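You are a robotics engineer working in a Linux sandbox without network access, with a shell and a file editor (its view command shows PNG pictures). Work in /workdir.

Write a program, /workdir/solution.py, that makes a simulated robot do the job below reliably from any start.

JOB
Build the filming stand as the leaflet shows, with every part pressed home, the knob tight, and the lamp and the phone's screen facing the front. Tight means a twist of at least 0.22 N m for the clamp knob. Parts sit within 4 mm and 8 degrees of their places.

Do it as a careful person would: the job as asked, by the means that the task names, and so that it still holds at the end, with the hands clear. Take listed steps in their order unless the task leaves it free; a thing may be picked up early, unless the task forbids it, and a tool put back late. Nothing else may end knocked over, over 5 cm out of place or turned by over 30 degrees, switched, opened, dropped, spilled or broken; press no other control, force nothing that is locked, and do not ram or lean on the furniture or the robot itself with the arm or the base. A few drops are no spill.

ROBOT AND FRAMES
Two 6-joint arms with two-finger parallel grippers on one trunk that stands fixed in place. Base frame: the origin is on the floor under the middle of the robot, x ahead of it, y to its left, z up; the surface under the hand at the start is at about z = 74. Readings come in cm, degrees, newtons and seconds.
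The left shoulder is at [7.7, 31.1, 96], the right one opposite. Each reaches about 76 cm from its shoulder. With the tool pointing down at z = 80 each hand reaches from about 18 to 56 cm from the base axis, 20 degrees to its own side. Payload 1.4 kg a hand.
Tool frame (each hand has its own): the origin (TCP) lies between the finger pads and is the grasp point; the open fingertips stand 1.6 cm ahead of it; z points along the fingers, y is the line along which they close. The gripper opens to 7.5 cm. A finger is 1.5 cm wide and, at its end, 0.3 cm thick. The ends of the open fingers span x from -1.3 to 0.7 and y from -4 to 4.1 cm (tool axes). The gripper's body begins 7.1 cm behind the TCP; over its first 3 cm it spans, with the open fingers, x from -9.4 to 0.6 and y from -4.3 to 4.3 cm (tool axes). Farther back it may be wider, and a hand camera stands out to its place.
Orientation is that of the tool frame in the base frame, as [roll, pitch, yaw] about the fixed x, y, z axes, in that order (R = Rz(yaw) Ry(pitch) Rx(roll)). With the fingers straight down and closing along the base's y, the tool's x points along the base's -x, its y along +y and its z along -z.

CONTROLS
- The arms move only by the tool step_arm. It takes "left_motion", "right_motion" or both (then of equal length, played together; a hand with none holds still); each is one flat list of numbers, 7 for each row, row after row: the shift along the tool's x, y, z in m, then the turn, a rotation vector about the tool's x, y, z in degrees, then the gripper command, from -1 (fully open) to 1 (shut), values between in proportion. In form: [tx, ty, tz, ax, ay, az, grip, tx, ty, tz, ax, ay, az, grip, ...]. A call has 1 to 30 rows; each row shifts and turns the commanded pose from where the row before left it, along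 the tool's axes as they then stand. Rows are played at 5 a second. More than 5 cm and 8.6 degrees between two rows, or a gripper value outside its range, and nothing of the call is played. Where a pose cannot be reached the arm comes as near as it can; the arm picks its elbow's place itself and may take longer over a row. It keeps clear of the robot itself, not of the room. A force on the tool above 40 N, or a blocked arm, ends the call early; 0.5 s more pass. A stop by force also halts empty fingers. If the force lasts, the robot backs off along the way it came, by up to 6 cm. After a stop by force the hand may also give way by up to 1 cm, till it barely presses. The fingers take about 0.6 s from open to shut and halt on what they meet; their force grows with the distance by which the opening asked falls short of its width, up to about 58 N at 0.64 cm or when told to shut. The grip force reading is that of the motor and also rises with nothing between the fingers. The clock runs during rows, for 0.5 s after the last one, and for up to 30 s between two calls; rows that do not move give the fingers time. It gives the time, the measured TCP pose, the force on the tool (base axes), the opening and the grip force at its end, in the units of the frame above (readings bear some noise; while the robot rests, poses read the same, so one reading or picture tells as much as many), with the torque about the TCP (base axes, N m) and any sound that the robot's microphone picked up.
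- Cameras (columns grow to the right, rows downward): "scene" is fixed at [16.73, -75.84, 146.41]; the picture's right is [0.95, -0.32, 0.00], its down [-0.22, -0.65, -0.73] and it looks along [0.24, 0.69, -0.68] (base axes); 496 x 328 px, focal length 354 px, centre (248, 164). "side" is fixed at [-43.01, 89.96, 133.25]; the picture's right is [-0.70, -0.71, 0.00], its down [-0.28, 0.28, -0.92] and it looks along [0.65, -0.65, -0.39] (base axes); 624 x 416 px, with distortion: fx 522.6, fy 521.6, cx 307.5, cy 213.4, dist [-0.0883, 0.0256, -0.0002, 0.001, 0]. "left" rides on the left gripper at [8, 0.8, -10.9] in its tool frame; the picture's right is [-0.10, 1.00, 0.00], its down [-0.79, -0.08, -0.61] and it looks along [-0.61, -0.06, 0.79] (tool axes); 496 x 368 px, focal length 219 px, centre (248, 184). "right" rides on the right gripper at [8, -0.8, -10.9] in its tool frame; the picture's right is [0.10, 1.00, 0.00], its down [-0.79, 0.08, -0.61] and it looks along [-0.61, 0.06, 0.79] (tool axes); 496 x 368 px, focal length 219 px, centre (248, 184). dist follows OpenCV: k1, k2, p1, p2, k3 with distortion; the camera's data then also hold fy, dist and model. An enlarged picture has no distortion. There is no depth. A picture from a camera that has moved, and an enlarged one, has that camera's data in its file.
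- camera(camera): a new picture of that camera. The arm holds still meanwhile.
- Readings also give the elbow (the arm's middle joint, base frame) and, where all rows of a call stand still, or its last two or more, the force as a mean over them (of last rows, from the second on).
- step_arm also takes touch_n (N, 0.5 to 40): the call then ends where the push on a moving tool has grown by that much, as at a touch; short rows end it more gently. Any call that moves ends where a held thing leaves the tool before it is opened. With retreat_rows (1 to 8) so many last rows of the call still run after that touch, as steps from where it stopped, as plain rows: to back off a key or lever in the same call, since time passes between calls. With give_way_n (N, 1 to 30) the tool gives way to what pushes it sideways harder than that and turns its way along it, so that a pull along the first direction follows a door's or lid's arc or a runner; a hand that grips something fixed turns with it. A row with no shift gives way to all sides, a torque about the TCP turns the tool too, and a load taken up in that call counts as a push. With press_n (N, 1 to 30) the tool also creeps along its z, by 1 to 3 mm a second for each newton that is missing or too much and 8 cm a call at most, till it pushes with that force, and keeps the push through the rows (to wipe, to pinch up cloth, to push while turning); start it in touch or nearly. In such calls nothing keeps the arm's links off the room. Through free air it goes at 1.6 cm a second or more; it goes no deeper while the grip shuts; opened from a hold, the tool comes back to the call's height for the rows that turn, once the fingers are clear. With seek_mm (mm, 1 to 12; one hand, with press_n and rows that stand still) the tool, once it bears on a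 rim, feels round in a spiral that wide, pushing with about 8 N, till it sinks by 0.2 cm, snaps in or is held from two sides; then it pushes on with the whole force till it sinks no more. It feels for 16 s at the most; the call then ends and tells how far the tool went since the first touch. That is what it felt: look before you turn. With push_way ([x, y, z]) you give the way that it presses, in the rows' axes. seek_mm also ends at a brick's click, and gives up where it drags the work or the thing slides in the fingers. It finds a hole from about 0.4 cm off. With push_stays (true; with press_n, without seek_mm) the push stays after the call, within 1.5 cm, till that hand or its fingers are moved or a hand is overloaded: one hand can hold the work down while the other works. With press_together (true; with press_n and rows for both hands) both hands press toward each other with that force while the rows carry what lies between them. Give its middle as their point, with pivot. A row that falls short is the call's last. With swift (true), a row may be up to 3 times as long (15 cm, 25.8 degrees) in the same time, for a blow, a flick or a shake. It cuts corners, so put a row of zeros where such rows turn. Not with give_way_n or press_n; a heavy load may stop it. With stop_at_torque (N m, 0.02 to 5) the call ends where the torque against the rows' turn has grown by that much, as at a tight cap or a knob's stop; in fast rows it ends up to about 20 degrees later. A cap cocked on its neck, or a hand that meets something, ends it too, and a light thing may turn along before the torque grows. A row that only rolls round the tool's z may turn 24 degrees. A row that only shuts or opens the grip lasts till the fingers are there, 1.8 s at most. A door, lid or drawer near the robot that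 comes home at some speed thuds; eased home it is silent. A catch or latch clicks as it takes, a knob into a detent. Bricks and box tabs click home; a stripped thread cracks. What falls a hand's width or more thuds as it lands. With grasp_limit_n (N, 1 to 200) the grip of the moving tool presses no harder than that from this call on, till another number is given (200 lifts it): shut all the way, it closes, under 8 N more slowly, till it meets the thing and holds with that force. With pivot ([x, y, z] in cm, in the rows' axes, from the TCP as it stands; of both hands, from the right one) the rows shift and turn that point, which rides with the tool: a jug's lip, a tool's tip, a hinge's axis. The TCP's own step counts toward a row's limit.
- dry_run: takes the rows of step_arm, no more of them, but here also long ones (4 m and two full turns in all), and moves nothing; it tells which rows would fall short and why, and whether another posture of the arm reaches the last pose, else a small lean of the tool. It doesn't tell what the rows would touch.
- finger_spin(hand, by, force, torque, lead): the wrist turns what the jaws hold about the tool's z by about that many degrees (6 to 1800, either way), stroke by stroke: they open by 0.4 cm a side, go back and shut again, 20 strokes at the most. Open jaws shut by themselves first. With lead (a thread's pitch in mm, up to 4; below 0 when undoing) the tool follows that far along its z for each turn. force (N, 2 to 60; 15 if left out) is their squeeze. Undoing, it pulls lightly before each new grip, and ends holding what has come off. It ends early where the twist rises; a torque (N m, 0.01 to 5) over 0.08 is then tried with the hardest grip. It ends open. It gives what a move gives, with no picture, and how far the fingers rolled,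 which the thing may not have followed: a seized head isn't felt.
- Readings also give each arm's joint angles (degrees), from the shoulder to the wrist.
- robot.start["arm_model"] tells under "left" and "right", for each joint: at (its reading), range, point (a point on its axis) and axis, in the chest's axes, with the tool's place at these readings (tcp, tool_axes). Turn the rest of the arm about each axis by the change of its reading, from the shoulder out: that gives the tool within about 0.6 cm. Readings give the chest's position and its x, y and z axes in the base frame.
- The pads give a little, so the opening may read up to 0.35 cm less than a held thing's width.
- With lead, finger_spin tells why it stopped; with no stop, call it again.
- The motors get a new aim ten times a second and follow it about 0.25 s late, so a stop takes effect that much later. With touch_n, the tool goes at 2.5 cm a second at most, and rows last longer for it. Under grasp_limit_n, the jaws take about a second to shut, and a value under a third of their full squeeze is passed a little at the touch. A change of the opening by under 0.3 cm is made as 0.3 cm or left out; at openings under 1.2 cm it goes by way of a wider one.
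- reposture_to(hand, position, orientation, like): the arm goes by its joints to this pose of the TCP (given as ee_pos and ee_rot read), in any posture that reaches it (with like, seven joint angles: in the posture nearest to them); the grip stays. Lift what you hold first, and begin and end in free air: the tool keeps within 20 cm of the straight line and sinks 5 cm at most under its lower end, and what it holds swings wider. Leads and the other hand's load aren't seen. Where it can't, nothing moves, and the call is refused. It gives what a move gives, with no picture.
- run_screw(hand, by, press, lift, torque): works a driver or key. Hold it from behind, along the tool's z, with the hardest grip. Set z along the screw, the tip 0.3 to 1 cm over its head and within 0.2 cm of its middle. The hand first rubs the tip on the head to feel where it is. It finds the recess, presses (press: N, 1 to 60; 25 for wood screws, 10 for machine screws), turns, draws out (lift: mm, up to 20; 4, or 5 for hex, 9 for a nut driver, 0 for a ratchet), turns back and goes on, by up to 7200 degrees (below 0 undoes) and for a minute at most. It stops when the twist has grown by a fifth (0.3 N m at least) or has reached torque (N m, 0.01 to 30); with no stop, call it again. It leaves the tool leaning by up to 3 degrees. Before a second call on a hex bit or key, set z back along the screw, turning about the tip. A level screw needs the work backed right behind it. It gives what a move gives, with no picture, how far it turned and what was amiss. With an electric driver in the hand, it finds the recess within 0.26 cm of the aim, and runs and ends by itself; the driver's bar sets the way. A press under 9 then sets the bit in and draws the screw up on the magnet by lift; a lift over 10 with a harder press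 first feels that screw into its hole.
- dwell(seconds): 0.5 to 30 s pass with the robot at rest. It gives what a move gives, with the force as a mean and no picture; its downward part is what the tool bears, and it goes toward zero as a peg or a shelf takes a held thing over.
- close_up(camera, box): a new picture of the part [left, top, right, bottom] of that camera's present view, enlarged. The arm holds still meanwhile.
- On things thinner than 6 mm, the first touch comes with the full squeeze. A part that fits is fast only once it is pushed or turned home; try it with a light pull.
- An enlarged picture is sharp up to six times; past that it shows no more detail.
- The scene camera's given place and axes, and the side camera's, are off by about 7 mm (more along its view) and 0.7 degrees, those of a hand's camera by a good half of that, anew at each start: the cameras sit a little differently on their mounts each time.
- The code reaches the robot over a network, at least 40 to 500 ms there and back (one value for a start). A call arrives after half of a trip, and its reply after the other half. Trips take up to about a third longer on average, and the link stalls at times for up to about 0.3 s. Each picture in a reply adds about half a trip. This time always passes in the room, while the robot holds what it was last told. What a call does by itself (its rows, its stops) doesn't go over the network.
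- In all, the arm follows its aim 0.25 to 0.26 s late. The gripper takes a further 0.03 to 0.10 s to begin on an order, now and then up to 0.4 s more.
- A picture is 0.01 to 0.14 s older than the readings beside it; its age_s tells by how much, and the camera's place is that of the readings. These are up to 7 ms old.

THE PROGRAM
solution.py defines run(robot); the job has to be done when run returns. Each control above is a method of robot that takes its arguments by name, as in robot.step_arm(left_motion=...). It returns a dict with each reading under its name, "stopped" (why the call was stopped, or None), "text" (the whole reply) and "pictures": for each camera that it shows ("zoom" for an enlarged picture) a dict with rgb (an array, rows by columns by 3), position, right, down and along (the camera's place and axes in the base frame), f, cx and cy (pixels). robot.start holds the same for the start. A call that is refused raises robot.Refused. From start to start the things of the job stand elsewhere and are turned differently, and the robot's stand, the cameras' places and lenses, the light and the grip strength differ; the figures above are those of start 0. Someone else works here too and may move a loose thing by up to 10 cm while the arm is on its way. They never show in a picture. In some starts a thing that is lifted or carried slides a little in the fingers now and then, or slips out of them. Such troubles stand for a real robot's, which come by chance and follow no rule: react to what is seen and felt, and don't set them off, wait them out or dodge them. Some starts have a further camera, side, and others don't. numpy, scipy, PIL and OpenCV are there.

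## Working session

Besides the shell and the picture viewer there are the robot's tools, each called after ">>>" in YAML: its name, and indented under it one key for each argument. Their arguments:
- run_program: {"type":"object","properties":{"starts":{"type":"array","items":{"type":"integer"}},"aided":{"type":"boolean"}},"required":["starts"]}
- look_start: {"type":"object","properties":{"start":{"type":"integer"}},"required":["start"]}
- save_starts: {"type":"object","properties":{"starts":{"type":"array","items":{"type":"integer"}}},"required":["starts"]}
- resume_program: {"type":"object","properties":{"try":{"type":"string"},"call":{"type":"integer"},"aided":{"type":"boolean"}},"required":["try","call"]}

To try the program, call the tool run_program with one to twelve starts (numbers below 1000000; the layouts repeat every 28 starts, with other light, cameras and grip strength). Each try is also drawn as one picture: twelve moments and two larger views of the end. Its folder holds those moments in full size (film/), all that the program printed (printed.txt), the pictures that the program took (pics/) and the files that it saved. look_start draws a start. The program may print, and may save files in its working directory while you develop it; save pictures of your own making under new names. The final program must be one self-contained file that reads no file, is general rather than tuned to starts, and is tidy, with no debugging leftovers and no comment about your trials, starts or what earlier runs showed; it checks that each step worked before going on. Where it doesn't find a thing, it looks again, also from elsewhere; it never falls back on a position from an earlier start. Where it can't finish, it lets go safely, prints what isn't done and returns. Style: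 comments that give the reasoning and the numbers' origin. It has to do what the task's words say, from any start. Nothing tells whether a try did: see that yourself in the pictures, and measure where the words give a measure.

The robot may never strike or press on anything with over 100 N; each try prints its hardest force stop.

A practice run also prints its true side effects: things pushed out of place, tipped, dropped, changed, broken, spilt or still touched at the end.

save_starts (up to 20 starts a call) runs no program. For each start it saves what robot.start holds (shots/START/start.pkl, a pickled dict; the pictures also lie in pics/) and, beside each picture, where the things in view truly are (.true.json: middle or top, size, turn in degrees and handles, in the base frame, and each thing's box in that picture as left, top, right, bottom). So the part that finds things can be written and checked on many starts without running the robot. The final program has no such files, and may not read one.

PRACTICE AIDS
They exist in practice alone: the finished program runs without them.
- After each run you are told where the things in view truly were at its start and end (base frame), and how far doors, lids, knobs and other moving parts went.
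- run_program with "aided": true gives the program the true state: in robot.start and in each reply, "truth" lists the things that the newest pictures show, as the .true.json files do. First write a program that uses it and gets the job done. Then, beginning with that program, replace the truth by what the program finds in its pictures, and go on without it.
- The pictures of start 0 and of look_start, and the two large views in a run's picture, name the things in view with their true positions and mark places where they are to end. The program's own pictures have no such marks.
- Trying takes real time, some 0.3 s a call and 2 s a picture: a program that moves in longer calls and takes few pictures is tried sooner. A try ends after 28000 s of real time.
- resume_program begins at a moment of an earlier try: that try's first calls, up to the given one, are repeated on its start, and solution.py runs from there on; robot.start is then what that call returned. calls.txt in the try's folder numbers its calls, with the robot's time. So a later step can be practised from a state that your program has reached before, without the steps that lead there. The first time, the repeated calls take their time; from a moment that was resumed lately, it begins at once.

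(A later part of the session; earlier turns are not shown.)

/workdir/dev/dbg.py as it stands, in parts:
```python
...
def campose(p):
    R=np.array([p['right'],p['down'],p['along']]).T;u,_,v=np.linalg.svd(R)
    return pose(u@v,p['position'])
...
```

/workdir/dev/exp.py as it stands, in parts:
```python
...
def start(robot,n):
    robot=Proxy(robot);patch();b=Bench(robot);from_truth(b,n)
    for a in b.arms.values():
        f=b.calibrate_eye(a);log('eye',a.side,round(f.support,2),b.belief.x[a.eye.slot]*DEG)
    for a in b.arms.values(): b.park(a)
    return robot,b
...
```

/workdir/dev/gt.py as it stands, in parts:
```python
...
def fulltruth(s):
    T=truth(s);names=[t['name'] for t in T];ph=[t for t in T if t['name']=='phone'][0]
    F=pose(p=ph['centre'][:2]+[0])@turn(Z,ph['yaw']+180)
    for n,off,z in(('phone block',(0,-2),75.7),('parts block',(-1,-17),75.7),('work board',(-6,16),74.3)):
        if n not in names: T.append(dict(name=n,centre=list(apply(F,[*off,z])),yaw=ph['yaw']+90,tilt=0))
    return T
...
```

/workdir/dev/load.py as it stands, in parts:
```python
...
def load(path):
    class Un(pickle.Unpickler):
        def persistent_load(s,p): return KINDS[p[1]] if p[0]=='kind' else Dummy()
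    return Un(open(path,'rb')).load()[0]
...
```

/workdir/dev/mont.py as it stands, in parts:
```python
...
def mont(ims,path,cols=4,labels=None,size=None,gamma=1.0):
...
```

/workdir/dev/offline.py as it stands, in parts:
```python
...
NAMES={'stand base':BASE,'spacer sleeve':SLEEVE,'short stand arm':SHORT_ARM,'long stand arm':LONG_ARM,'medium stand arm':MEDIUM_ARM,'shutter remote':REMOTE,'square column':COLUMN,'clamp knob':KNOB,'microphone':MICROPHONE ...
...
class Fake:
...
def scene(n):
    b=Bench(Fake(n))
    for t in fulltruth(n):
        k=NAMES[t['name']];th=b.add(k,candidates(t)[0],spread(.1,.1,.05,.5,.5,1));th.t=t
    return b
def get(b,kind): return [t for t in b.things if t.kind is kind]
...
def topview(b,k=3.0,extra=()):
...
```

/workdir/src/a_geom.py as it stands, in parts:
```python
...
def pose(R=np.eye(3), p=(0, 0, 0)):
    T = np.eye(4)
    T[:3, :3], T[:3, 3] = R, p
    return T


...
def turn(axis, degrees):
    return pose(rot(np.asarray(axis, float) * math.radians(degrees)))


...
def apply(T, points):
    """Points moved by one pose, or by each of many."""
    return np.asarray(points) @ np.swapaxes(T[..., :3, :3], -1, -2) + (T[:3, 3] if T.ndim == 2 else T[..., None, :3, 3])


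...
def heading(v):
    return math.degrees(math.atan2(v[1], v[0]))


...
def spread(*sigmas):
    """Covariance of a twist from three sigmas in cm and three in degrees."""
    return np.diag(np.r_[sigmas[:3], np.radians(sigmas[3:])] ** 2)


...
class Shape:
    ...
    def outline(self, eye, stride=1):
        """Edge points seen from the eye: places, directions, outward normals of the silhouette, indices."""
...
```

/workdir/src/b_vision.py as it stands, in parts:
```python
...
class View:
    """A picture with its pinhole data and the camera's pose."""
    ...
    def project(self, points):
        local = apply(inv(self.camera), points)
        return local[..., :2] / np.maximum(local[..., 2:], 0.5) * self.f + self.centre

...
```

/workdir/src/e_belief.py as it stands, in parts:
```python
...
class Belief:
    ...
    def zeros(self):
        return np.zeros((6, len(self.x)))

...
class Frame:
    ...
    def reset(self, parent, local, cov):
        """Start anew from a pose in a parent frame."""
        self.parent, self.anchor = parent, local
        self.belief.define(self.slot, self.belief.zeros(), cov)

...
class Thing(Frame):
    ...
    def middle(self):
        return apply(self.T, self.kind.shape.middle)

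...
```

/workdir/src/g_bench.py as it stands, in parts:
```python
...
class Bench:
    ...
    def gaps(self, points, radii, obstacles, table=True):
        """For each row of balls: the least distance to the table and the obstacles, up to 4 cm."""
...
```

```bash
cd /workdir && cat dev/harness.py dev/exp.py dev/gt.py dev/load.py dev/tv.py dev/dbg.py l2 sj s2; cat shots/0/pics/*scene.true.json | head -c 2500; ls shots/0 shots/0/pics
```

```text
from offline import *
import traceback
LOG=open('log.txt','w')
def log(*a): print(*a,file=LOG,flush=True)
DEG=np.array([1,1,1,57.3,57.3,57.3])
class Proxy:
    def __init__(s,r): s._r=r;s.start=r.start;s.Refused=r.Refused;s.n=0;s.last=r.start;s.truth=r.start.get('truth');s.verbose=False
    def __getattr__(s,name):
        f=getattr(s._r,name)
        def call(**k):
            s.n+=1
            try: r=f(**k)
            except s.Refused as e: log('  REFUSED',name,str(e)[:300]);raise
            if r.get('truth'): s.truth=r['truth']
            if 't' in r: s.last=r
            known=('t','stopped','text','pictures','truth','chest position','chest axes')
            extra={a:b for a,b in r.items() if a not in known and not any(a.endswith(e) for e in('_ee_pos','_ee_rot','_ft_force','_ft_torque','_width','_gripper_force','_joint angles','_elbow','_mean force','stops so far',"z of",'of its own'))}
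            if r.get('stopped') or extra or s.verbose: log(f'  [{s.n} t={r.get("t")}]',name,{a:b for a,b in k.items() if 'motion' not in a},'stopped:',r.get('stopped'),extra)
            return r
        return call
def from_truth(bench,n):
    T=fulltruth(n%28);things={}
    for t in T:
        k=NAMES[t['name']];C=candidates(t)
        th=bench.add(k,C[0],spread(.1,.1,.05,.5,.5,1));th.cands=C;th.truthname=t['name']
    return bench.things
def disambiguate(bench,th,view):
    if len(th.cands)==1: return
    view.camera=view.eye.T
    others=[(t.kind.shape,t.T) for t in bench.things if t is not th and t.kind is not WORK_BOARD]
    F=[fit([view],[(th.kind.shape,np.eye(4))],C,spread(.5,.5,.3,2,2,3),others) for C in th.cands]
    i=int(np.argmax([f.support for f in F]));log('  cands',th.name,[round(f.support,2) for f in F])
    th.reset(bench.room,th.cands[i],spread(.1,.1,.1,1,1,2))
    if F[i].support>.4: th.cands=[th.cands[i]]
def truth_of(robot,th):
    c=[t for t in robot.truth or [] if NAMES.get(t['name']) is th.kind]
    if not c: return None
    t=min(c,key=lambda t:norm(t['centre']-th.middle))
    return f"true {t['centre']} yaw {t['yaw']} tilt {t['tilt']} est-true {th.middle-t['centre']}"
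COUNT=[0]
def patch():
    obs=Bench.observe
    def observe(self,view,thing,*a,**k):
        T0=thing.T;f=obs(self,view,thing,*a,**k)
        if not hasattr(view,'img'): view.img=None;COUNT[0]+=1;view.no=COUNT[0]
        view.camera=view.eye.T
        view.img=draw(view,[(thing.kind.shape,thing.T if f.support>=.35 else f.T)],[(t.kind.shape,t.T) for t in self.things if t is not thing and t.kind is not WORK_BOARD],img=view.img)
        cv2.imwrite(f'o{view.no:03d}.jpg',view.img[...,::-1])
        log(f'  o{view.no} [{self.robot.n}] {thing.name} sup {f.support:.2f} n {f.count} d {between(T0,f.T)*DEG}',truth_of(self.robot,thing) or '')
        return f
    Bench.observe=observe
    st=Arm.settle
    def settle(self,T,point,allowed,*a,**k):
        e0=lever(point-self.T[:3,3])@between(self.T,T);n=self.robot.n;r=st(self,T,point,allowed,*a,**k)
        log(f'  settle {self.robot.n-n} calls: {e0*DEG} -> {lever(point-self.T[:3,3])@between(self.T,T)*DEG}');return r
    Arm.settle=settle
import os,json,d_parts
KINDS={k.name:k for k in vars(d_parts).values() if isinstance(k,Kind)}
def save(obj,robot,tag=''):
    class Pk(pickle.Pickler):
        def persistent_id(s,o):
            if isinstance(o,Kind): return ('kind',o.name)
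            if isinstance(o,Proxy): return ('robot',0)
    with open(f'cp{robot.n}.pkl','wb') as f: Pk(f).dump((obj,robot.n,robot.truth,robot.last,COUNT[0]))
    log('CHECKPOINT',robot.n,tag)
def resumed(robot):
    """state saved by an earlier try, if this is a resumed one"""
    if 'arm_model' in robot.start: return None
    folder,n=open('/workdir/resume.txt').read().split();robot=Proxy(robot)
    class Un(pickle.Unpickler):
        def persistent_load(s,p): return KINDS[p[1]] if p[0]=='kind' else robot
    obj,robot.n,robot.truth,robot.last,COUNT[0]=Un(open(f'/workdir/runs/{folder}/cp{n}.pkl','rb')).load();patch()
    return robot,obj
from harness import *
def corners(th): return apply(th.T,th.kind.shape.corners)
def look(b,arm,*things,points=None,margin=1.0):
    v=b.picture(arm.side,np.vstack([corners(t) for t in things]) if points is None else points,margin)
    for t in things:
        if len(getattr(t,'cands',[0]))>1: disambiguate(b,t,v)
    return [b.observe(v,t) for t in things]
def start(robot,n):
    robot=Proxy(robot);patch();b=Bench(robot);from_truth(b,n)
    for a in b.arms.values():
        f=b.calibrate_eye(a);log('eye',a.side,round(f.support,2),b.belief.x[a.eye.slot]*DEG)
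    for a in b.arms.values(): b.park(a)
    return robot,b
def get(b,kind): return [t for t in b.things if t.kind is kind]
def view_pose(b,arm,p,far=22):
    d=p-foot(arm.side);best=None
    for tilt in (0,10,20,30,40):
        T=shift(*p)@turn(Z,heading(d))@turn(Y,180-tilt);cam=arm.mount
        T=T@shift(*-apply(cam,[0,-2,far]))
        if leeway(arm.joints(T))>3: return T
def pick(b,th,plan,lift=3):
    arm=plan.arm;b.park(b.other(arm));arm.opening=plan.opening
    log('PICK',th.name,arm.side,'cost',round(plan.cost,2),'grasp',plan.grasp[:3,3],plan.grasp[:3,2],'short',plan.short,'q',arm.joints(th.T@plan.grasp),'t',b.robot.last['t'])
    b.go(arm,th.T@plan.grasp@shift(z=-BACK))
    look(b,arm,th)
    T=th.T@plan.grasp;R=turned(T)
    arm.line(T@shift(z=-2));arm.settle(T@shift(z=-2),T[:3,3],R@spread(.2,.15,.4,2,2,2)@R.T)
    arm.line(T,.3);arm.settle(T,T[:3,3],R@spread(.15,.12,.12,2,2,2)@R.T)
    arm.grip(0,th.kind.squeeze);log('  width',arm.width,'want',plan.width,'force',arm.reply[arm.side+'_gripper_force'])
    th.hand_to(arm);L=th.local
    want=inv(plan.grasp);axis=L[:3,:3]@want[1,:3];mid=apply(L,apply(plan.grasp,[0,0,PAD]))
    th.reset(arm,shift(y=-mid[1])@about(mid,swing(axis,Y))@L,spread(.15,.05,.15,1,2,1));arm.load=th
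    f0=arm.reply[arm.side+'_ft_force']
    arm.line(shift(z=lift)@arm.T,.3);log('  lifted',arm.T[:3,3]-T[:3,3],f0,arm.reply[arm.side+'_ft_force'])
    look(b,arm,th);log('  in hand',between(want,th.local)*DEG)
def hover(b,th,plan,goal,targets,mouth,gap=.4):
    """mouth: height above the seat at which it meets its mate"""
    arm=plan.arm
    def tool(z): return shift(z=z)@goal.T@plan.symmetry@inv(th.local)
    log('PLACE',th.name,'q',arm.joints(tool(0)),'t',b.robot.last['t'])
    b.go(arm,tool(goal.rise+.5))
    v=b.picture(arm.side)
    for t in targets: b.observe(v,t)
    arm.settle(tool(goal.rise),goal.T[:3,3]+goal.rise*Z,spread(.2,.2,.4,2,2,2));arm.line(tool(mouth+1.0),.2)
    p=(shift(z=mouth)@goal.T)[:3,3]
    look(b,arm,th,*targets,points=p+np.array([[0,0,2.5],[0,0,-1.5]]),margin=2.5)
    arm.line(tool(mouth+gap),.2)
    arm.settle(tool(mouth+gap),p,spread(.05,.05,.2,1,1,1))
    look(b,arm,th,*targets,points=p+np.array([[0,0,2.5],[0,0,-1.5]]),margin=2.5)
    arm.settle(tool(mouth+gap),p,spread(.05,.05,.2,1,1,1))
    return tool
def state(b,th,goal,plan,tag):
    arm=plan.arm
    log(' ',tag,'off',between(goal.T@plan.symmetry,th.T)*DEG,'F',arm.reply[arm.side+'_ft_force'],'lag',None if arm.aim is None else arm.aim-arm.q,'t',b.robot.last['t'])
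def seek(arm,press,mm=None,n=3):
    k={'seek_mm':mm} if mm else {}
    arm.play([arm.rest(arm.q)]*n,press_n=press,push_way=(-arm.T[2,:3]).tolist(),**k)
def release(b,th,plan,parent):
    arm=plan.arm;th.hand_to(parent);arm.load=None
    arm.grip(plan.width+1.0);th.loosen(spread(.1,.1,.1,1,1,1))
    arm.line(arm.T@shift(z=-BACK));look(b,arm,th)

def put(b,th,plan):
    arm=plan.arm
    def tool(z): return shift(z=z)@plan.T@inv(th.local)
    b.go(arm,tool(2));arm.line(tool(-.2),.15);log('  put',between(plan.T,th.T)*DEG);release(b,th,plan,b.room)
def fetch(b,pl,th,goal):
    while True:
        plan=pl.carry(th,goal);pick(b,th,plan)
        if plan.goal is goal: return plan
        put(b,th,plan)
from dimfit import *
from parts0 import P,fingers
from tl import truth
from k0 import readpose
S={n:Shape(f(p),0.12 if n not in('work board',) else .5) for n,(f,p) in P.items()}
def tpose(t,flip=0):
    T=pose(p=t['centre'])@turn(Z,t['yaw'])
    if flip<2: T=T@turn(X,t['tilt']*(1-2*flip))
    else: T=T@turn(Z,0)@turn(Y,t['tilt']*(5-2*flip))
    if t['name']=='medium stand arm': T=T@turn(Z,-90)
    if t['name']=='short stand arm': T=T@turn(Z,180)
    return T@pose(p=-S[t['name']].middle)
def fulltruth(s):
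    T=truth(s);names=[t['name'] for t in T];ph=[t for t in T if t['name']=='phone'][0]
    F=pose(p=ph['centre'][:2]+[0])@turn(Z,ph['yaw']+180)
    for n,off,z in(('phone block',(0,-2),75.7),('parts block',(-1,-17),75.7),('work board',(-6,16),74.3)):
        if n not in names: T.append(dict(name=n,centre=list(apply(F,[*off,z])),yaw=ph['yaw']+90,tilt=0))
    return T
cov_m=spread(.4,.3,.5,.3,.3,.3)
def mount(view,h,w):
    C=camintool(h);v=View(view,C)
    f=fit([v],[(Shape(fingers(w)),np.eye(4))],np.eye(4),cov_m)
    return inv(f.T)@C
def covers(M,w):
    return [(Shape(fingers(w+0)+box(10.4,max(8.8,w+5),-9.5,-5.6,'black',(-4.3,0))+box(6,6,-20,-9,'black',(-4.4,0)),1),inv(M))]
def localise(pic,cam,cv,items,cov):
    """true camera pose"""
    v=View(pic,cam,cv);piv=pose(p=apply(cam,[0,-4,20]))
    f=fit([v],[(s,inv(piv)@T) for s,T in items],piv,cov,rounds=4)
    D=f.T@inv(piv)
    return inv(D)@cam,f
from offline import *
import d_parts,glob
KINDS={k.name:k for k in vars(d_parts).values() if isinstance(k,Kind)}
class Dummy:
    class Refused(Exception): pass
def load(path):
    class Un(pickle.Unpickler):
        def persistent_load(s,p): return KINDS[p[1]] if p[0]=='kind' else Dummy()
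    return Un(open(path,'rb')).load()[0]
def surveyed(n): return load(sorted(glob.glob(f'/workdir/runs/*_start{n}/cp*.pkl'))[0])
from offline import *
ims=[];lab=[]
for n in range(28):
    b=scene(n);ims.append(topview(b,2.4));T=get(b,BASE)[0].T;lab.append(f'{n} {T[0,3]:.0f},{T[1,3]:.0f} {heading(T[:,0]):.0f}')
mont(ims,'v/a.png',5,lab)
import sys; sys.path[:0]=['/workdir/src','/workdir/dev']
from b_vision import *
from mont import mont
import pickle,time
np.set_printoptions(precision=2,suppress=True,linewidth=200)
def campose(p):
    R=np.array([p['right'],p['down'],p['along']]).T;u,_,v=np.linalg.svd(R)
    return pose(u@v,p['position'])
def draw(view,items,others=(),k=1,img=None,col=None,gamma=0.7):
    im=cv2.resize((255*(view.rgb/255.)**gamma).astype(np.uint8),None,fx=k,fy=k,interpolation=cv2.INTER_CUBIC) if img is None else img
    if not len(items): return im
    e=Edges(view,list(items),others,6,4)
    if e.count:
        w,_=match(e.offset,e.strength,np.zeros(e.count),np.full(e.count,1.5))
        for p,ww in zip(e.pixels,w):
            q=np.round((p+.5)*k-.5).astype(int)
            cv2.circle(im,tuple(map(int,q)),1,col or ((0,255,0) if ww>.3 else (255,0,255)),-1)
    return im
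#!/bin/bash
# l2 start [from-pattern] : condensed log
cd /workdir; d=$(ls -d runs/* | grep "start$1\$" | tail -1); echo $d; awk "/${2:-.}/{f=1} f" $d/log.txt | grep -v "${3:-^  o[0-9]\|settle\|cands\|CHECK\|^    \|aid.py}" | sed 's/  */ /g; s/\[ /[/g; s/ \]/]/g; s/\([[ -]\)0\./\1./g' | cut -c1-${4:-200}
#!/bin/bash
cd /workdir; ./py dev/simjob.py $(seq 0 13) > /tmp/o1 2>&1 & ./py dev/simjob.py $(seq 14 27) > /tmp/o2 2>&1; wait; cat /tmp/o1 /tmp/o2 | sed 's/  */ /g'
#!/bin/bash
cd /workdir; ./py dev/s2.py 28 29 30 31 32 33 > /tmp/o1 2>&1 & ./py dev/s2.py 34 35 36 37 38 39 > /tmp/o2 2>&1; wait; cat /tmp/o1 /tmp/o2 | sed "s, 0\.\([0-9][0-9]\), \1,g; s,/0\.,/,g; s, ;,;,g"
{"time_s": 0.0, "things": [{"name": "stand base", "centre": [41.2, 4.0, 76.3], "size": [20.0, 14.0, 3.4], "yaw": -88.0, "tilt": 0, "foot_top_z": [74.6, 78.0], "box": [205, 119, 269, 170]}, {"name": "spacer sleeve", "centre": [30.7, 17.4, 75.5], "size": [3.2, 3.2, 1.8], "yaw": 132.0, "tilt": 0, "foot_top_z": [74.6, 76.4], "box": [186, 118, 200, 130]}, {"name": "short stand arm", "centre": [42.8, 33.6, 75.6], "size": [10.4, 3.4, 2.0], "yaw": 75.0, "tilt": 0, "foot_top_z": [74.6, 76.6]}, {"name": "spacer sleeve", "centre": [57.9, 17.8, 75.5], "size": [3.2, 3.2, 1.8], "yaw": -154.0, "tilt": 0, "foot_top_z": [74.6, 76.4], "box": [263, 102, 277, 113]}, {"name": "long stand arm", "centre": [45.7, 17.7, 75.6], "size": [14.4, 3.4, 2.0], "yaw": -178.0, "tilt": 0, "foot_top_z": [74.6, 76.6], "box": [229, 105, 258, 120]}, {"name": "spacer sleeve", "centre": [31.3, 44.3, 75.5], "size": [3.2, 3.2, 1.8], "yaw": -21.0, "tilt": 0, "foot_top_z": [74.6, 76.4], "box": [174, 78, 184, 86]}, {"name": "medium stand arm", "centre": [55.6, 11.2, 75.6], "size": [3.4, 10.9, 2.0], "yaw": -93.0, "tilt": 0, "foot_top_z": [74.6, 76.6], "box":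 [254, 111, 288, 126]}, {"name": "phone", "centre": [47.9, -11.8, 78.6], "size": [14.8, 0.9, 7.1], "yaw": -178.0, "tilt": 0, "foot_top_z": [75.1, 82.2], "box": [251, 147, 302, 176]}, {"name": "shutter remote", "centre": [30.1, -5.9, 75.4], "size": [3.0, 4.8, 1.6], "yaw": 109.0, "tilt": 0, "foot_top_z": [74.6, 76.2], "box": [200, 164, 219, 180]}, {"name": "square column", "centre": [58.4, -4.4, 75.9], "size": [3.2, 3.2, 15.6], "yaw": -95.0, "tilt": 93, "foot_top_z": [73.9, 77.9], "box": [287, 127, 309, 165]}, {"name": "clamp knob", "centre": [30.8, -14.8, 75.6], "size": [3.6, 3.6, 2.0], "yaw": 2.0, "tilt": 0, "foot_top_z": [74.6, 76.6], "box": [213, 186, 227, 201]}, {"name": "microphone", "centre": [52.9, 4.8, 75.7], "size": [2.2, 2.2, 6.1], "yaw": -126.0, "tilt": 95, "foot_top_z": [74.3, 77.0], "box": [266, 124, 275, 140]}, {"name": "foam windscreen", "centre": [35.0, -34.1, 76.1], "size": [3.1, 3.1, 4.0], "yaw": -1.0, "tilt": 89, "foot_top_z": [74.5, 77.7], "box": [252, 239, 271, 255]}, {"name": "video lamp", "centre": [49.8, -44.1, 75.1], "size": [6.4, 2.2, 6.6], "yaw": -35.0, "tilt": 91, "foot_top_z": [73.9, 76.2], "box": [322, 254, 354, 287]}, {"name": "phone cradle", "centre": [48.1, -15.5, 77.1], "size": [15.6, 1.8, 3.4], "yaw": 2.0, "tilt": 0, "foot_top_z": [75.4, 78.8], "box": [254, 163, 309, 187]}, {"name": "phone block", "centre": [48.0, -1shots/0:
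pics
start.pkl

shots/0/pics:
000_left.json
000_left.png
000_left.true.json
000_right.json
000_right.png
000_right.true.json
000_scene.json
000_scene.png
000_scene.true.json
000_side.json
000_side.png
000_side.true.json
```

View /workdir/start0/pics/000_scene.png

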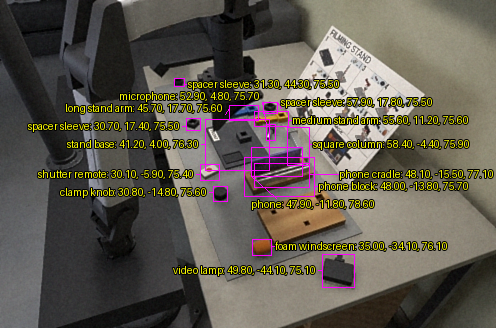

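```bash
cd /workdir && cat dev/mont.py && cat > dev/tv.py <<'E'
from offline import *
ims=[];lab=[]
for n in map(int,sys.argv[1:]):
    b=scene(n);ims.append(topview(b,3.4));T=get(b,BASE)[0].T;lab.append(f'{n}')
mont(ims,'v/a.png',4,lab)
E
./py dev/tv.py $(seq 0 27)
```

```text
import cv2,numpy as np
def mont(ims,path,cols=4,labels=None,size=None,gamma=1.0):
    out=[]
    for k,i in enumerate(ims):
        i=i.copy()
        if size: i=cv2.resize(i,size,interpolation=cv2.INTER_AREA if size[0]<i.shape[1] else cv2.INTER_CUBIC)
        if gamma!=1: i=(255*(i/255.)**gamma).astype(np.uint8)
        i=np.ascontiguousarray(i[...,::-1])
        if labels: cv2.putText(i,str(labels[k]),(3,14),0,0.5,(0,255,255),1)
        out.append(i)
    while len(out)%cols: out.append(out[0]*0)
    cv2.imwrite(path,np.vstack([np.hstack(out[i:i+cols]) for i in range(0,len(out),cols)]))
```

View /workdir/v/a.png

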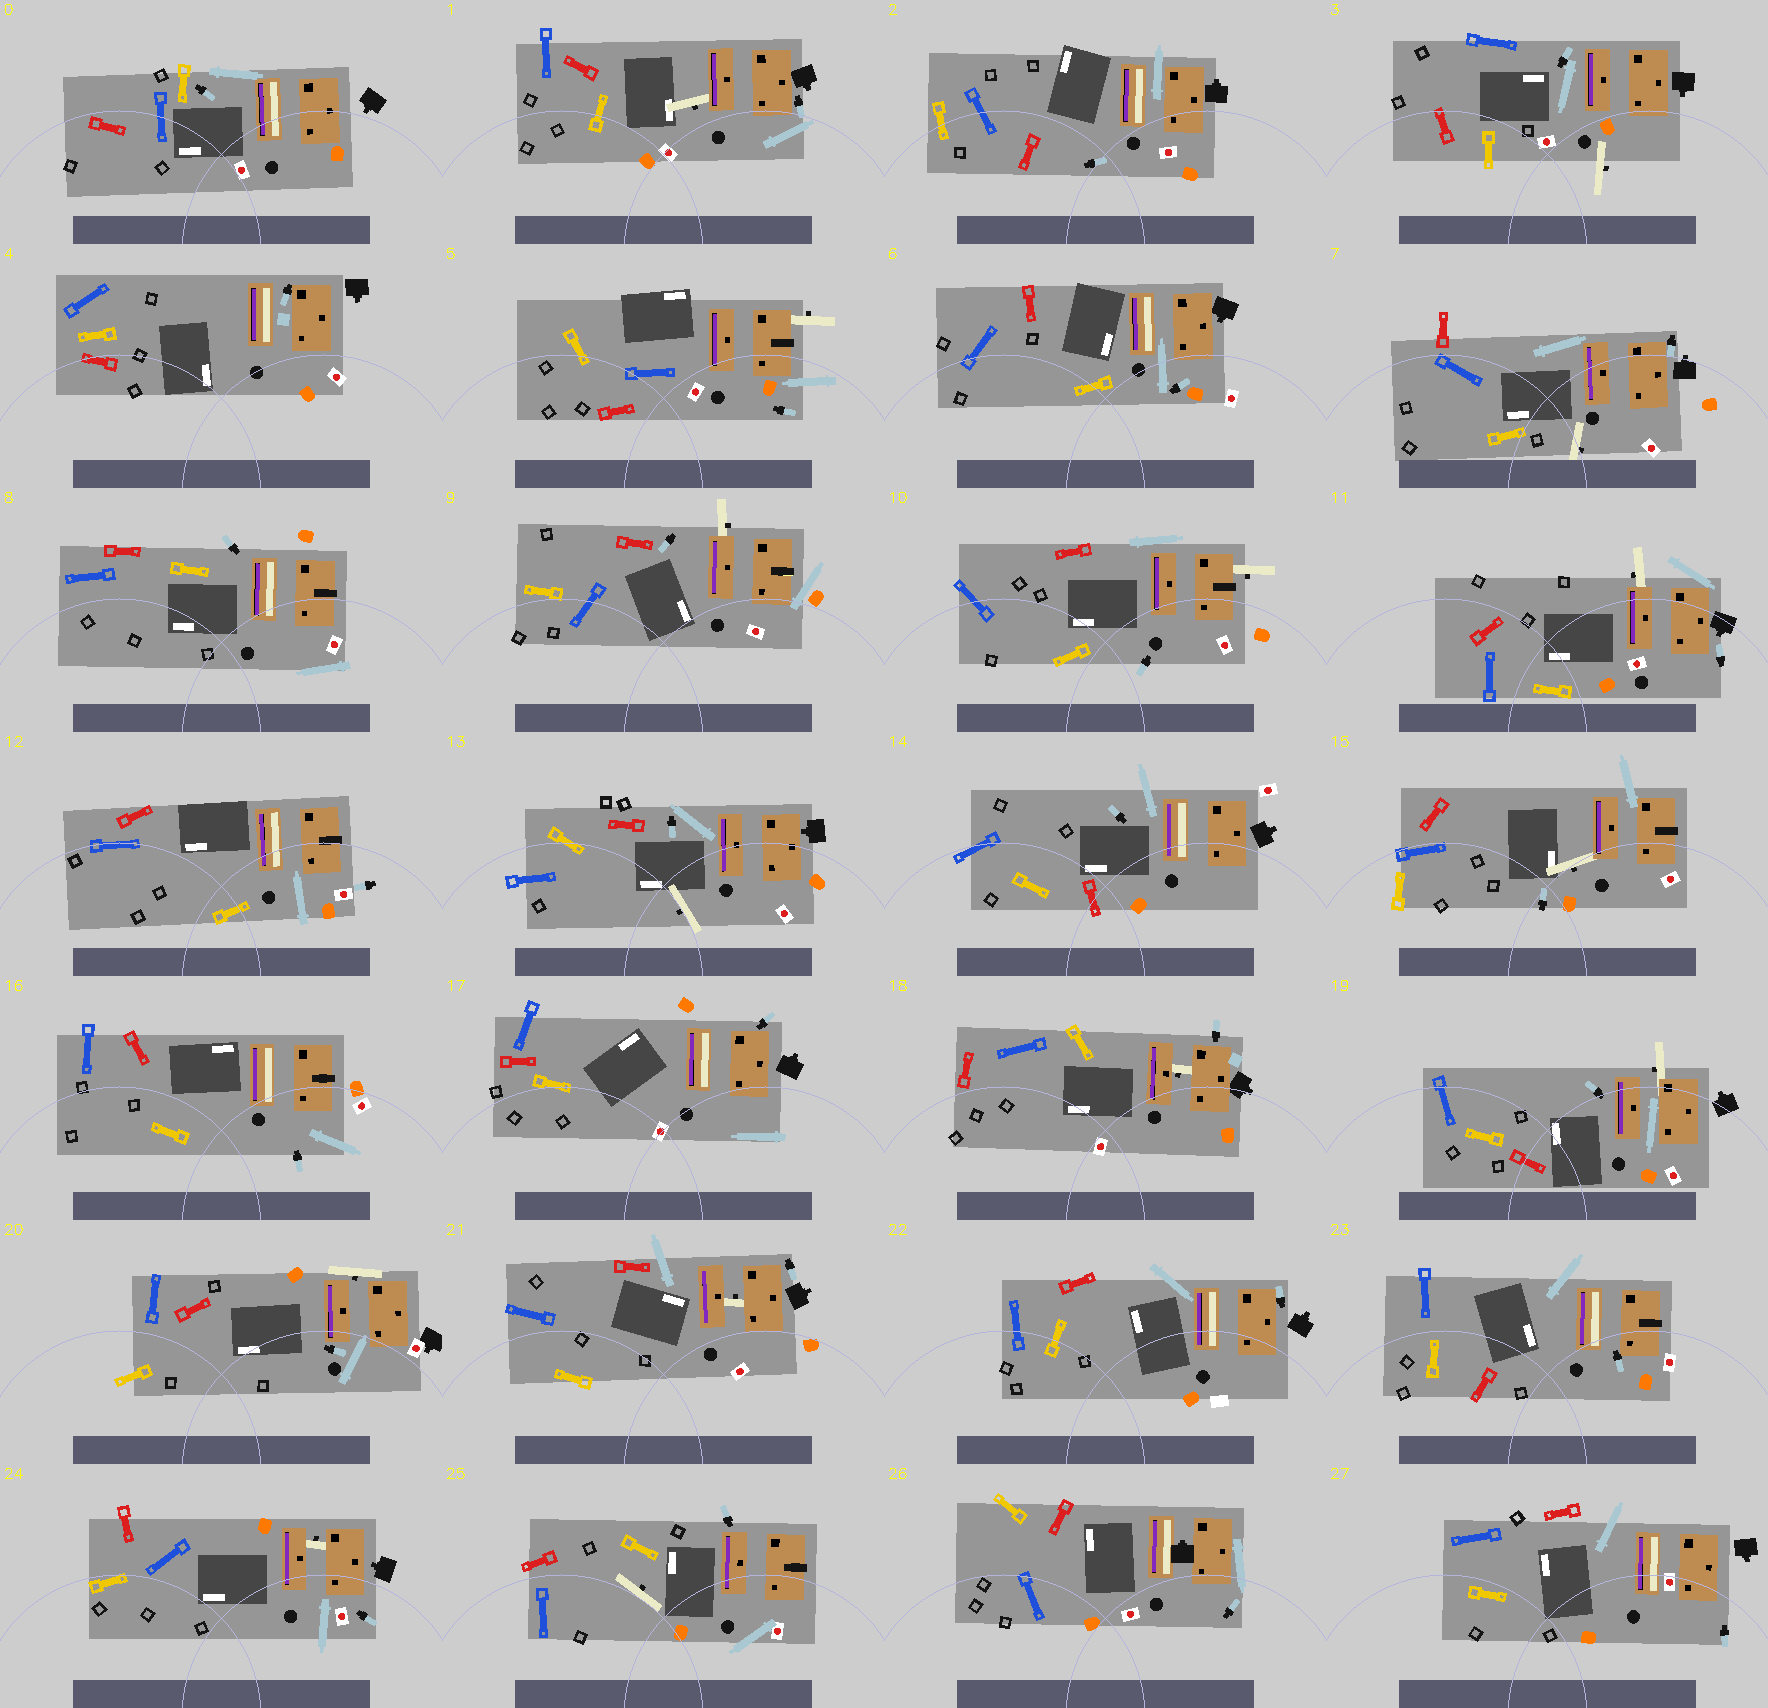

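```bash
cd /workdir && cat dev/sites3.py; ./py - <<'E'
from offline import *
for n in range(28):
    T={t['name']:t for t in fulltruth(n)}
    f=lambda k:'%s %s/%d'%(k.split()[-1][:4],np.round(T[k]['centre']).astype(int).tolist(),T[k]['tilt'])
    print(n,'edge %.0f'%(T['work board']['centre'][0]-17.5),*[f(k) for k in('phone','phone cradle','square column','video lamp','microphone','foam windscreen')])
E
```

```text
from offline import *
# for an empty board: which parts in which rests can be carried directly / by a spot, per site
def stand(b,T):
    b.things=[b.board];base=b.add(BASE,T,np.eye(6)*.01);return base
b=scene(8);pl=Planner(b)
for x,y,yaw in eval(sys.argv[1]):
    b.board.reset(b.room,shift(x+7,0,TABLE)@turn(Z,-90),np.eye(6)*.01)
    base=stand(b,shift(x,y,BOARD)@turn(Z,yaw));placed={};o=[]
    for kind,goal in leaflet(base,placed):
        G=grasps(kind);c,sh=pl.placing(kind,goal,b.obstacles());on=c[:,G.twins].min(1)
        r=[]
        for rest in kind.rests[:2] if kind in(LAMP,) else kind.rests[:1]:
            lv=pl.crowding([(shift(60,0,TABLE)@rest@G.poses,np.minimum(G.widths+1.1,WIDEST))],[])+np.where((rest@G.poses)[:,2,2]<-.5,(np.degrees(np.arccos(-(rest@G.poses)[:,2,2].clip(-1,1)))/40)**2,np.inf)
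            r.append('/'.join('-' if v>50 else f'{v:.0f}' for v in (on+(lv if kind is not PHONE else 0)+G.costs).min(1)))
        o.append(kind.name[:4]+' '+','.join(r))
        th=b.add(kind,goal.T,np.eye(6)*.01);th.reset(goal.parent,goal.local,np.eye(6)*.01);placed[kind]=th
    print(x,y,yaw,*[e.split()[1] if (x,y,yaw)!=eval(sys.argv[1])[0] else e for e in o],flush=True)
0 edge 24 phon [48, -12, 79]/0 crad [48, -16, 77]/0 colu [58, -4, 76]/93 lamp [50, -44, 75]/91 micr [53, 5, 76]/95 wind [35, -34, 76]/89
1 edge 33 phon [57, -15, 79]/0 crad [50, -9, 76]/90 colu [41, -37, 76]/93 lamp [57, -42, 76]/98 micr [49, -40, 76]/95 wind [32, 5, 76]/74
2 edge 29 phon [52, -6, 79]/0 crad [52, -10, 77]/0 colu [59, -16, 76]/93 lamp [54, -33, 76]/99 micr [32, 3, 76]/95 wind [29, -25, 76]/91
3 edge 33 phon [57, -13, 79]/0 crad [31, -16, 75]/90 colu [55, -5, 76]/93 lamp [55, -40, 76]/99 micr [63, -5, 76]/95 wind [43, -18, 76]/89
4 edge 36 phon [59, -10, 79]/0 crad [59, -13, 77]/0 colu [58, -18, 82]/0 lamp [66, -40, 75]/91 micr [65, -19, 76]/95 wind [36, -25, 76]/90
5 edge 28 phon [52, -15, 79]/0 crad [58, -43, 75]/73 colu [40, -43, 76]/90 lamp [51, -35, 79]/0 micr [31, -36, 76]/95 wind [38, -31, 76]/89
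6 edge 33 phon [57, -9, 79]/0 crad [57, -12, 77]/0 colu [44, -17, 76]/93 lamp [60, -35, 76]/97 micr [38, -22, 76]/95 wind [36, -26, 76]/89
7 edge 18 phon [42, -12, 79]/0 crad [20, -9, 76]/90 colu [50, -4, 76]/93 lamp [44, -40, 75]/82 micr [50, -36, 76]/95 wind [33, -48, 76]/89
8 edge 27 phon [50, -10, 79]/0 crad [50, -14, 77]/0 colu [27, -30, 76]/93 lamp [49, -30, 79]/0 micr [63, -3, 75]/85 wind [66, -25, 76]/89
9 edge 34 phon [57, -15, 79]/0 crad [69, -18, 75]/103 colu [51, -42, 76]/96 lamp [56, -35, 79]/0 micr [64, -1, 76]/95 wind [48, -45, 76]/89
10 edge 28 phon [52, -15, 79]/0 crad [55, -42, 75]/97 colu [65, -15, 76]/90 lamp [51, -35, 79]/0 micr [28, -11, 75]/90 wind [37, -46, 76]/89
11 edge 18 phon [42, -25, 79]/0 crad [55, -26, 75]/72 colu [55, -42, 76]/90 lamp [40, -51, 76]/98 micr [31, -51, 76]/95 wind [22, -18, 76]/89
12 edge 24 phon [48, -12, 79]/0 crad [48, -16, 77]/0 colu [31, -23, 76]/93 lamp [48, -32, 79]/0 micr [35, -42, 75]/95 wind [28, -32, 76]/89
13 edge 23 phon [47, -18, 79]/0 crad [28, -6, 76]/90 colu [54, -8, 76]/93 lamp [51, -44, 76]/92 micr [52, -2, 76]/95 wind [36, -45, 76]/104
14 edge 28 phon [51, -19, 79]/0 crad [51, -22, 77]/0 colu [63, -12, 76]/91 lamp [50, -47, 75]/88 micr [56, -4, 76]/95 wind [29, -10, 76]/89
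15 edge 28 phon [52, -15, 79]/0 crad [41, -8, 76]/90 colu [66, -24, 76]/94 lamp [51, -35, 79]/0 micr [31, 1, 76]/95 wind [29, -6, 76]/88
16 edge 28 phon [51, -10, 79]/0 crad [51, -14, 77]/0 colu [31, -34, 76]/94 lamp [50, -30, 79]/0 micr [26, -22, 75]/95 wind [47, -40, 76]/89
17 edge 32 phon [56, -8, 79]/0 crad [56, -12, 77]/0 colu [33, -28, 76]/93 lamp [54, -38, 75]/85 micr [67, -30, 76]/91 wind [72, -7, 76]/89
18 edge 29 phon [52, -14, 79]/0 crad [52, -21, 76]/90 colu [56, -38, 82]/0 lamp [48, -40, 76]/95 micr [64, -32, 75]/102 wind [33, -36, 76]/89
19 edge 18 phon [41, -22, 79]/0 crad [53, -33, 76]/90 colu [36, -31, 76]/93 lamp [43, -52, 75]/91 micr [47, -14, 76]/95 wind [21, -30, 76]/89
20 edge 29 phon [53, -32, 79]/0 crad [64, -39, 76]/90 colu [39, -39, 76]/93 lamp [44, -62, 75]/91 micr [42, -33, 76]/95 wind [64, -22, 76]/88
21 edge 33 phon [58, -12, 79]/0 crad [56, -21, 76]/90 colu [68, 1, 76]/97 lamp [58, -40, 75]/88 micr [66, -38, 76]/97 wind [43, -44, 76]/89
22 edge 28 phon [51, -28, 79]/0 crad [51, -31, 77]/0 colu [62, -20, 76]/90 lamp [50, -58, 75]/91 micr [58, -51, 76]/95 wind [28, -25, 76]/90
23 edge 28 phon [51, -10, 79]/0 crad [51, -14, 77]/0 colu [64, -5, 76]/96 lamp [50, -30, 79]/0 micr [39, -21, 76]/95 wind [32, -29, 76]/89
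24 edge 29 phon [52, -19, 79]/0 crad [57, -28, 76]/90 colu [32, -30, 76]/94 lamp [50, -47, 75]/88 micr [35, -43, 76]/95 wind [62, -13, 76]/89
25 edge 28 phon [51, -19, 79]/0 crad [43, 7, 76]/90 colu [29, -26, 76]/86 lamp [50, -39, 79]/0 micr [65, -19, 75]/95 wind [30, -5, 76]/89
26 edge 33 phon [56, -14, 79]/0 crad [56, -18, 77]/0 colu [50, -40, 76]/93 lamp [54, -23, 76]/64 micr [38, -37, 76]/95 wind [33, 4, 76]/87
27 edge 28 phon [51, -27, 79]/0 crad [51, -31, 77]/0 colu [62, -18, 76]/91 lamp [55, -58, 75]/91 micr [30, -52, 76]/96 wind [29, -12, 76]/89
```

```bash
cd /workdir && cat dev/tl.py && cat > dev/mklay.py <<'E'
"""true poses of all layouts, tilt direction settled by the boxes and by the pictures"""
from offline import *
import json,glob
def boxes(n,t):
    out=[]
    for f in glob.glob(f'/workdir/shots/{n}/pics/*.true.json'):
        if 'side' in f: continue
        for u in json.load(open(f))['things']:
            if u['name']==t['name'] and u['centre']==t['centre'] and 'box' in u: out.append((f.split('_')[-1].split('.')[0],u['box']))
    return out
L={}
for n in range(28):
    b=scene(n);P=Fake(n).start['pictures'];o=[]
    for th in b.things:
        t=th.t;k=th.kind
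        if t['tilt']<1: continue
        extra={'medium stand arm':-90,'short stand arm':180}.get(t['name'],0)
        C=[]
        for a in np.arange(0,360,3):
            for r in np.arange(0,360,1.5):
                R=turn(Z,a)@turn(Y,t['tilt'])@turn(Z,r)
                hx=math.hypot(R[0,0],R[1,0])
                C.append((R,((heading(R[:,0])-t['yaw']+180)%360-180)*hx))
        C=np.array([pose(p=t['centre'])@R@turn(Z,extra)@pose(p=-k.shape.middle) for R,e in C if abs(e)<1.6])
        bb=np.array([[i,j,l] for i in(-.5,.5) for j in(-.5,.5) for l in(-.5,.5)])*t['size']
        W=apply(C@pose(p=k.shape.middle)@turn(Z,-extra),bb);cost=np.zeros(len(C))
        if 'foot_top_z' in t: cost+=8*(np.abs(W[...,2].min(1)-t['foot_top_z'][0])+np.abs(W[...,2].max(1)-t['foot_top_z'][1])) if k not in(WINDSCREEN,KNOB) else 0
        for cam,bx in boxes(n,t):
            v=View(P[cam],campose(P[cam]));px=np.clip(v.project(W),0,v.size)
            cost+=.3*np.abs(np.c_[px.min(1),px.max(1)]-bx).sum(1)
        pr=apply(C,k.probes);gap=b.gaps(pr,np.zeros(len(k.probes)),[(u.kind.body,u.T) for u in b.things if u is not th and u.t['tilt']<1])
        cost+=12*np.maximum(-gap-.1,0)+6*np.maximum(gap-.1,0)
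        th.reset(b.room,C[cost.argmin()],np.eye(6));o.append(f'{k.name[:4]} {cost.min():.0f}/{gap[cost.argmin()]:.1f}')
    L[n]=[(th.t['name'],th.T) for th in b.things];print(n,*o,flush=True)
pickle.dump(L,open('/workdir/dev/layouts.pkl','wb'))
E
time ./py dev/mklay.py | cut -c1-150
```

```text
import json,glob,sys
def truth(s):
    th={}
    for c in ['scene','right','left','side']:
        try: d=json.load(open(f'/workdir/shots/{s}/pics/000_{c}.true.json'))
        except FileNotFoundError: continue
        for t in d['things']:
            th[(t['name'],tuple(t['centre']))]=t
    return list(th.values())
if __name__=='__main__':
  for s in map(int,sys.argv[1:]):
    print('start',s)
    for t in sorted(truth(s),key=lambda t:t['name']):
        print('  ',{k:v for k,v in t.items() if k!='box'})
0 colu 26/-0.1 micr 22/0.0 wind 16/-0.1 lamp 13/0.0
1 colu 19/-0.0 micr 19/0.0 wind 22/-0.1 lamp 24/-0.0 crad 34/-0.0
2 colu 40/-0.0 micr 20/0.0 wind 12/-0.1 lamp 34/-0.1
3 colu 32/-0.1 micr 6/0.0 wind 28/-0.1 lamp 19/-0.0 crad 36/0.0
4 micr 6/0.0 wind 13/-0.1 lamp 16/0.0
5 colu 19/0.0 micr 10/0.0 wind 14/-0.1 crad 25/-0.1
6 colu 24/-0.1 micr 24/0.0 wind 23/-0.1 lamp 23/0.0
7 shor 16/-0.0 colu 18/-0.1 micr 11/0.0 wind 7/-0.1 lamp 16/0.0 crad 12/-0.0
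8 colu 10/-0.0 micr 7/-0.1 wind 14/-0.1
9 colu 16/-0.2 micr 22/-0.0 wind 13/-0.1 crad 29/-0.1
10 colu 9/0.0 micr 18/-0.0 wind 12/-0.1 crad 27/-0.1
11 colu 32/0.0 micr 22/0.0 wind 26/-0.1 lamp 29/-0.0 crad 41/-0.1
12 colu 36/-0.0 micr 18/0.0 wind 24/-0.1
13 slee 33/-0.1 slee 32/-0.0 colu 25/-0.1 micr 3/0.0 wind 35/-0.1 lamp 46/-0.1 crad 30/-0.0
14 colu 57/-0.0 micr 35/0.0 wind 8/-0.1 lamp 17/0.0
15 medi 12/0.0 colu 37/-0.2 micr 8/0.0 wind 28/-0.1 crad 27/-0.0
16 colu 20/-0.0 micr 24/0.0 wind 18/-0.1
17 colu 16/-0.1 micr 20/-0.0 wind 10/-0.1 lamp 13/-0.0
18 micr 9/-0.0 wind 26/-0.1 lamp 23/-0.0 crad 20/-0.0
19 colu 21/-0.1 micr 14/0.0 wind 17/-0.1 lamp 19/0.0 crad 29/-0.0
20 colu 25/-0.1 micr 29/0.0 wind 1/-0.1 lamp 11/0.0 crad 5/-0.0
21 colu 25/-0.2 micr 10/-0.0 wind 12/-0.1 lamp 21/-0.1 crad 12/-0.0
22 shut 17/-0.1 colu 5/0.0 micr 27/-0.1 wind 20/-0.1 lamp 18/-0.0
23 colu 42/-0.3 micr 26/0.0 wind 14/-0.1
24 colu 22/0.0 micr 13/0.0 wind 5/-0.1 lamp 27/-0.1 crad 16/-0.0
25 colu 23/-0.0 micr 11/0.0 wind 19/-0.1 crad 27/-0.0
26 colu 18/-0.1 micr 13/0.0 wind 26/-0.1 lamp 13/-0.1
27 slee 11/-0.0 colu 5/-0.0 micr 11/-0.1 wind 17/-0.1 lamp 23/0.0
real	1m42.603s
user	1m41.997s
sys	0m0.218s
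```

```bash
cd /workdir && python3 - <<'E'
import re
s=open('dev/offline.py').read()
s=s.replace("def get(b,kind)","""def layout(n):
    b=Bench(Fake(n))
    for name,T in pickle.load(open('/workdir/dev/layouts.pkl','rb'))[n]: b.add(NAMES[name],T,spread(.1,.1,.05,.5,.5,1))
    return b
def get(b,kind)""")
open('dev/offline.py','w').write(s)
E
cat > dev/t8.py <<'E'
from offline import *
ims=[]
for n in (2,3,11,18,21,26,9,24):
    b=layout(n);P=Fake(n).start['pictures']['scene'];v=View(P,campose(P))
    c=v.project(get(b,PARTS_BLOCK)[0].middle[None])[0].astype(int)
    im=cv2.resize(v.rgb,None,fx=3,fy=3,interpolation=cv2.INTER_CUBIC)
    for t in b.things:
        if t.kind in (LAMP,CRADLE,COLUMN,MICROPHONE,WINDSCREEN):
            for p in v.project(apply(t.T,t.kind.shape.outline(apply(inv(t.T),v.camera[:3,3]),4)[0])): cv2.circle(im,tuple(int(3*a+1) for a in p),1,(0,255,0),-1)
    im=np.pad(im,((300,300),(300,300),(0,0)));ims.append(im[3*c[1]+100:3*c[1]+500,3*c[0]+80:3*c[0]+520])
mont(ims,'v/a.png',4,(2,3,11,18,21,26,9,24),gamma=.7)
E
./py dev/t8.py
```

```text
(no output)
```

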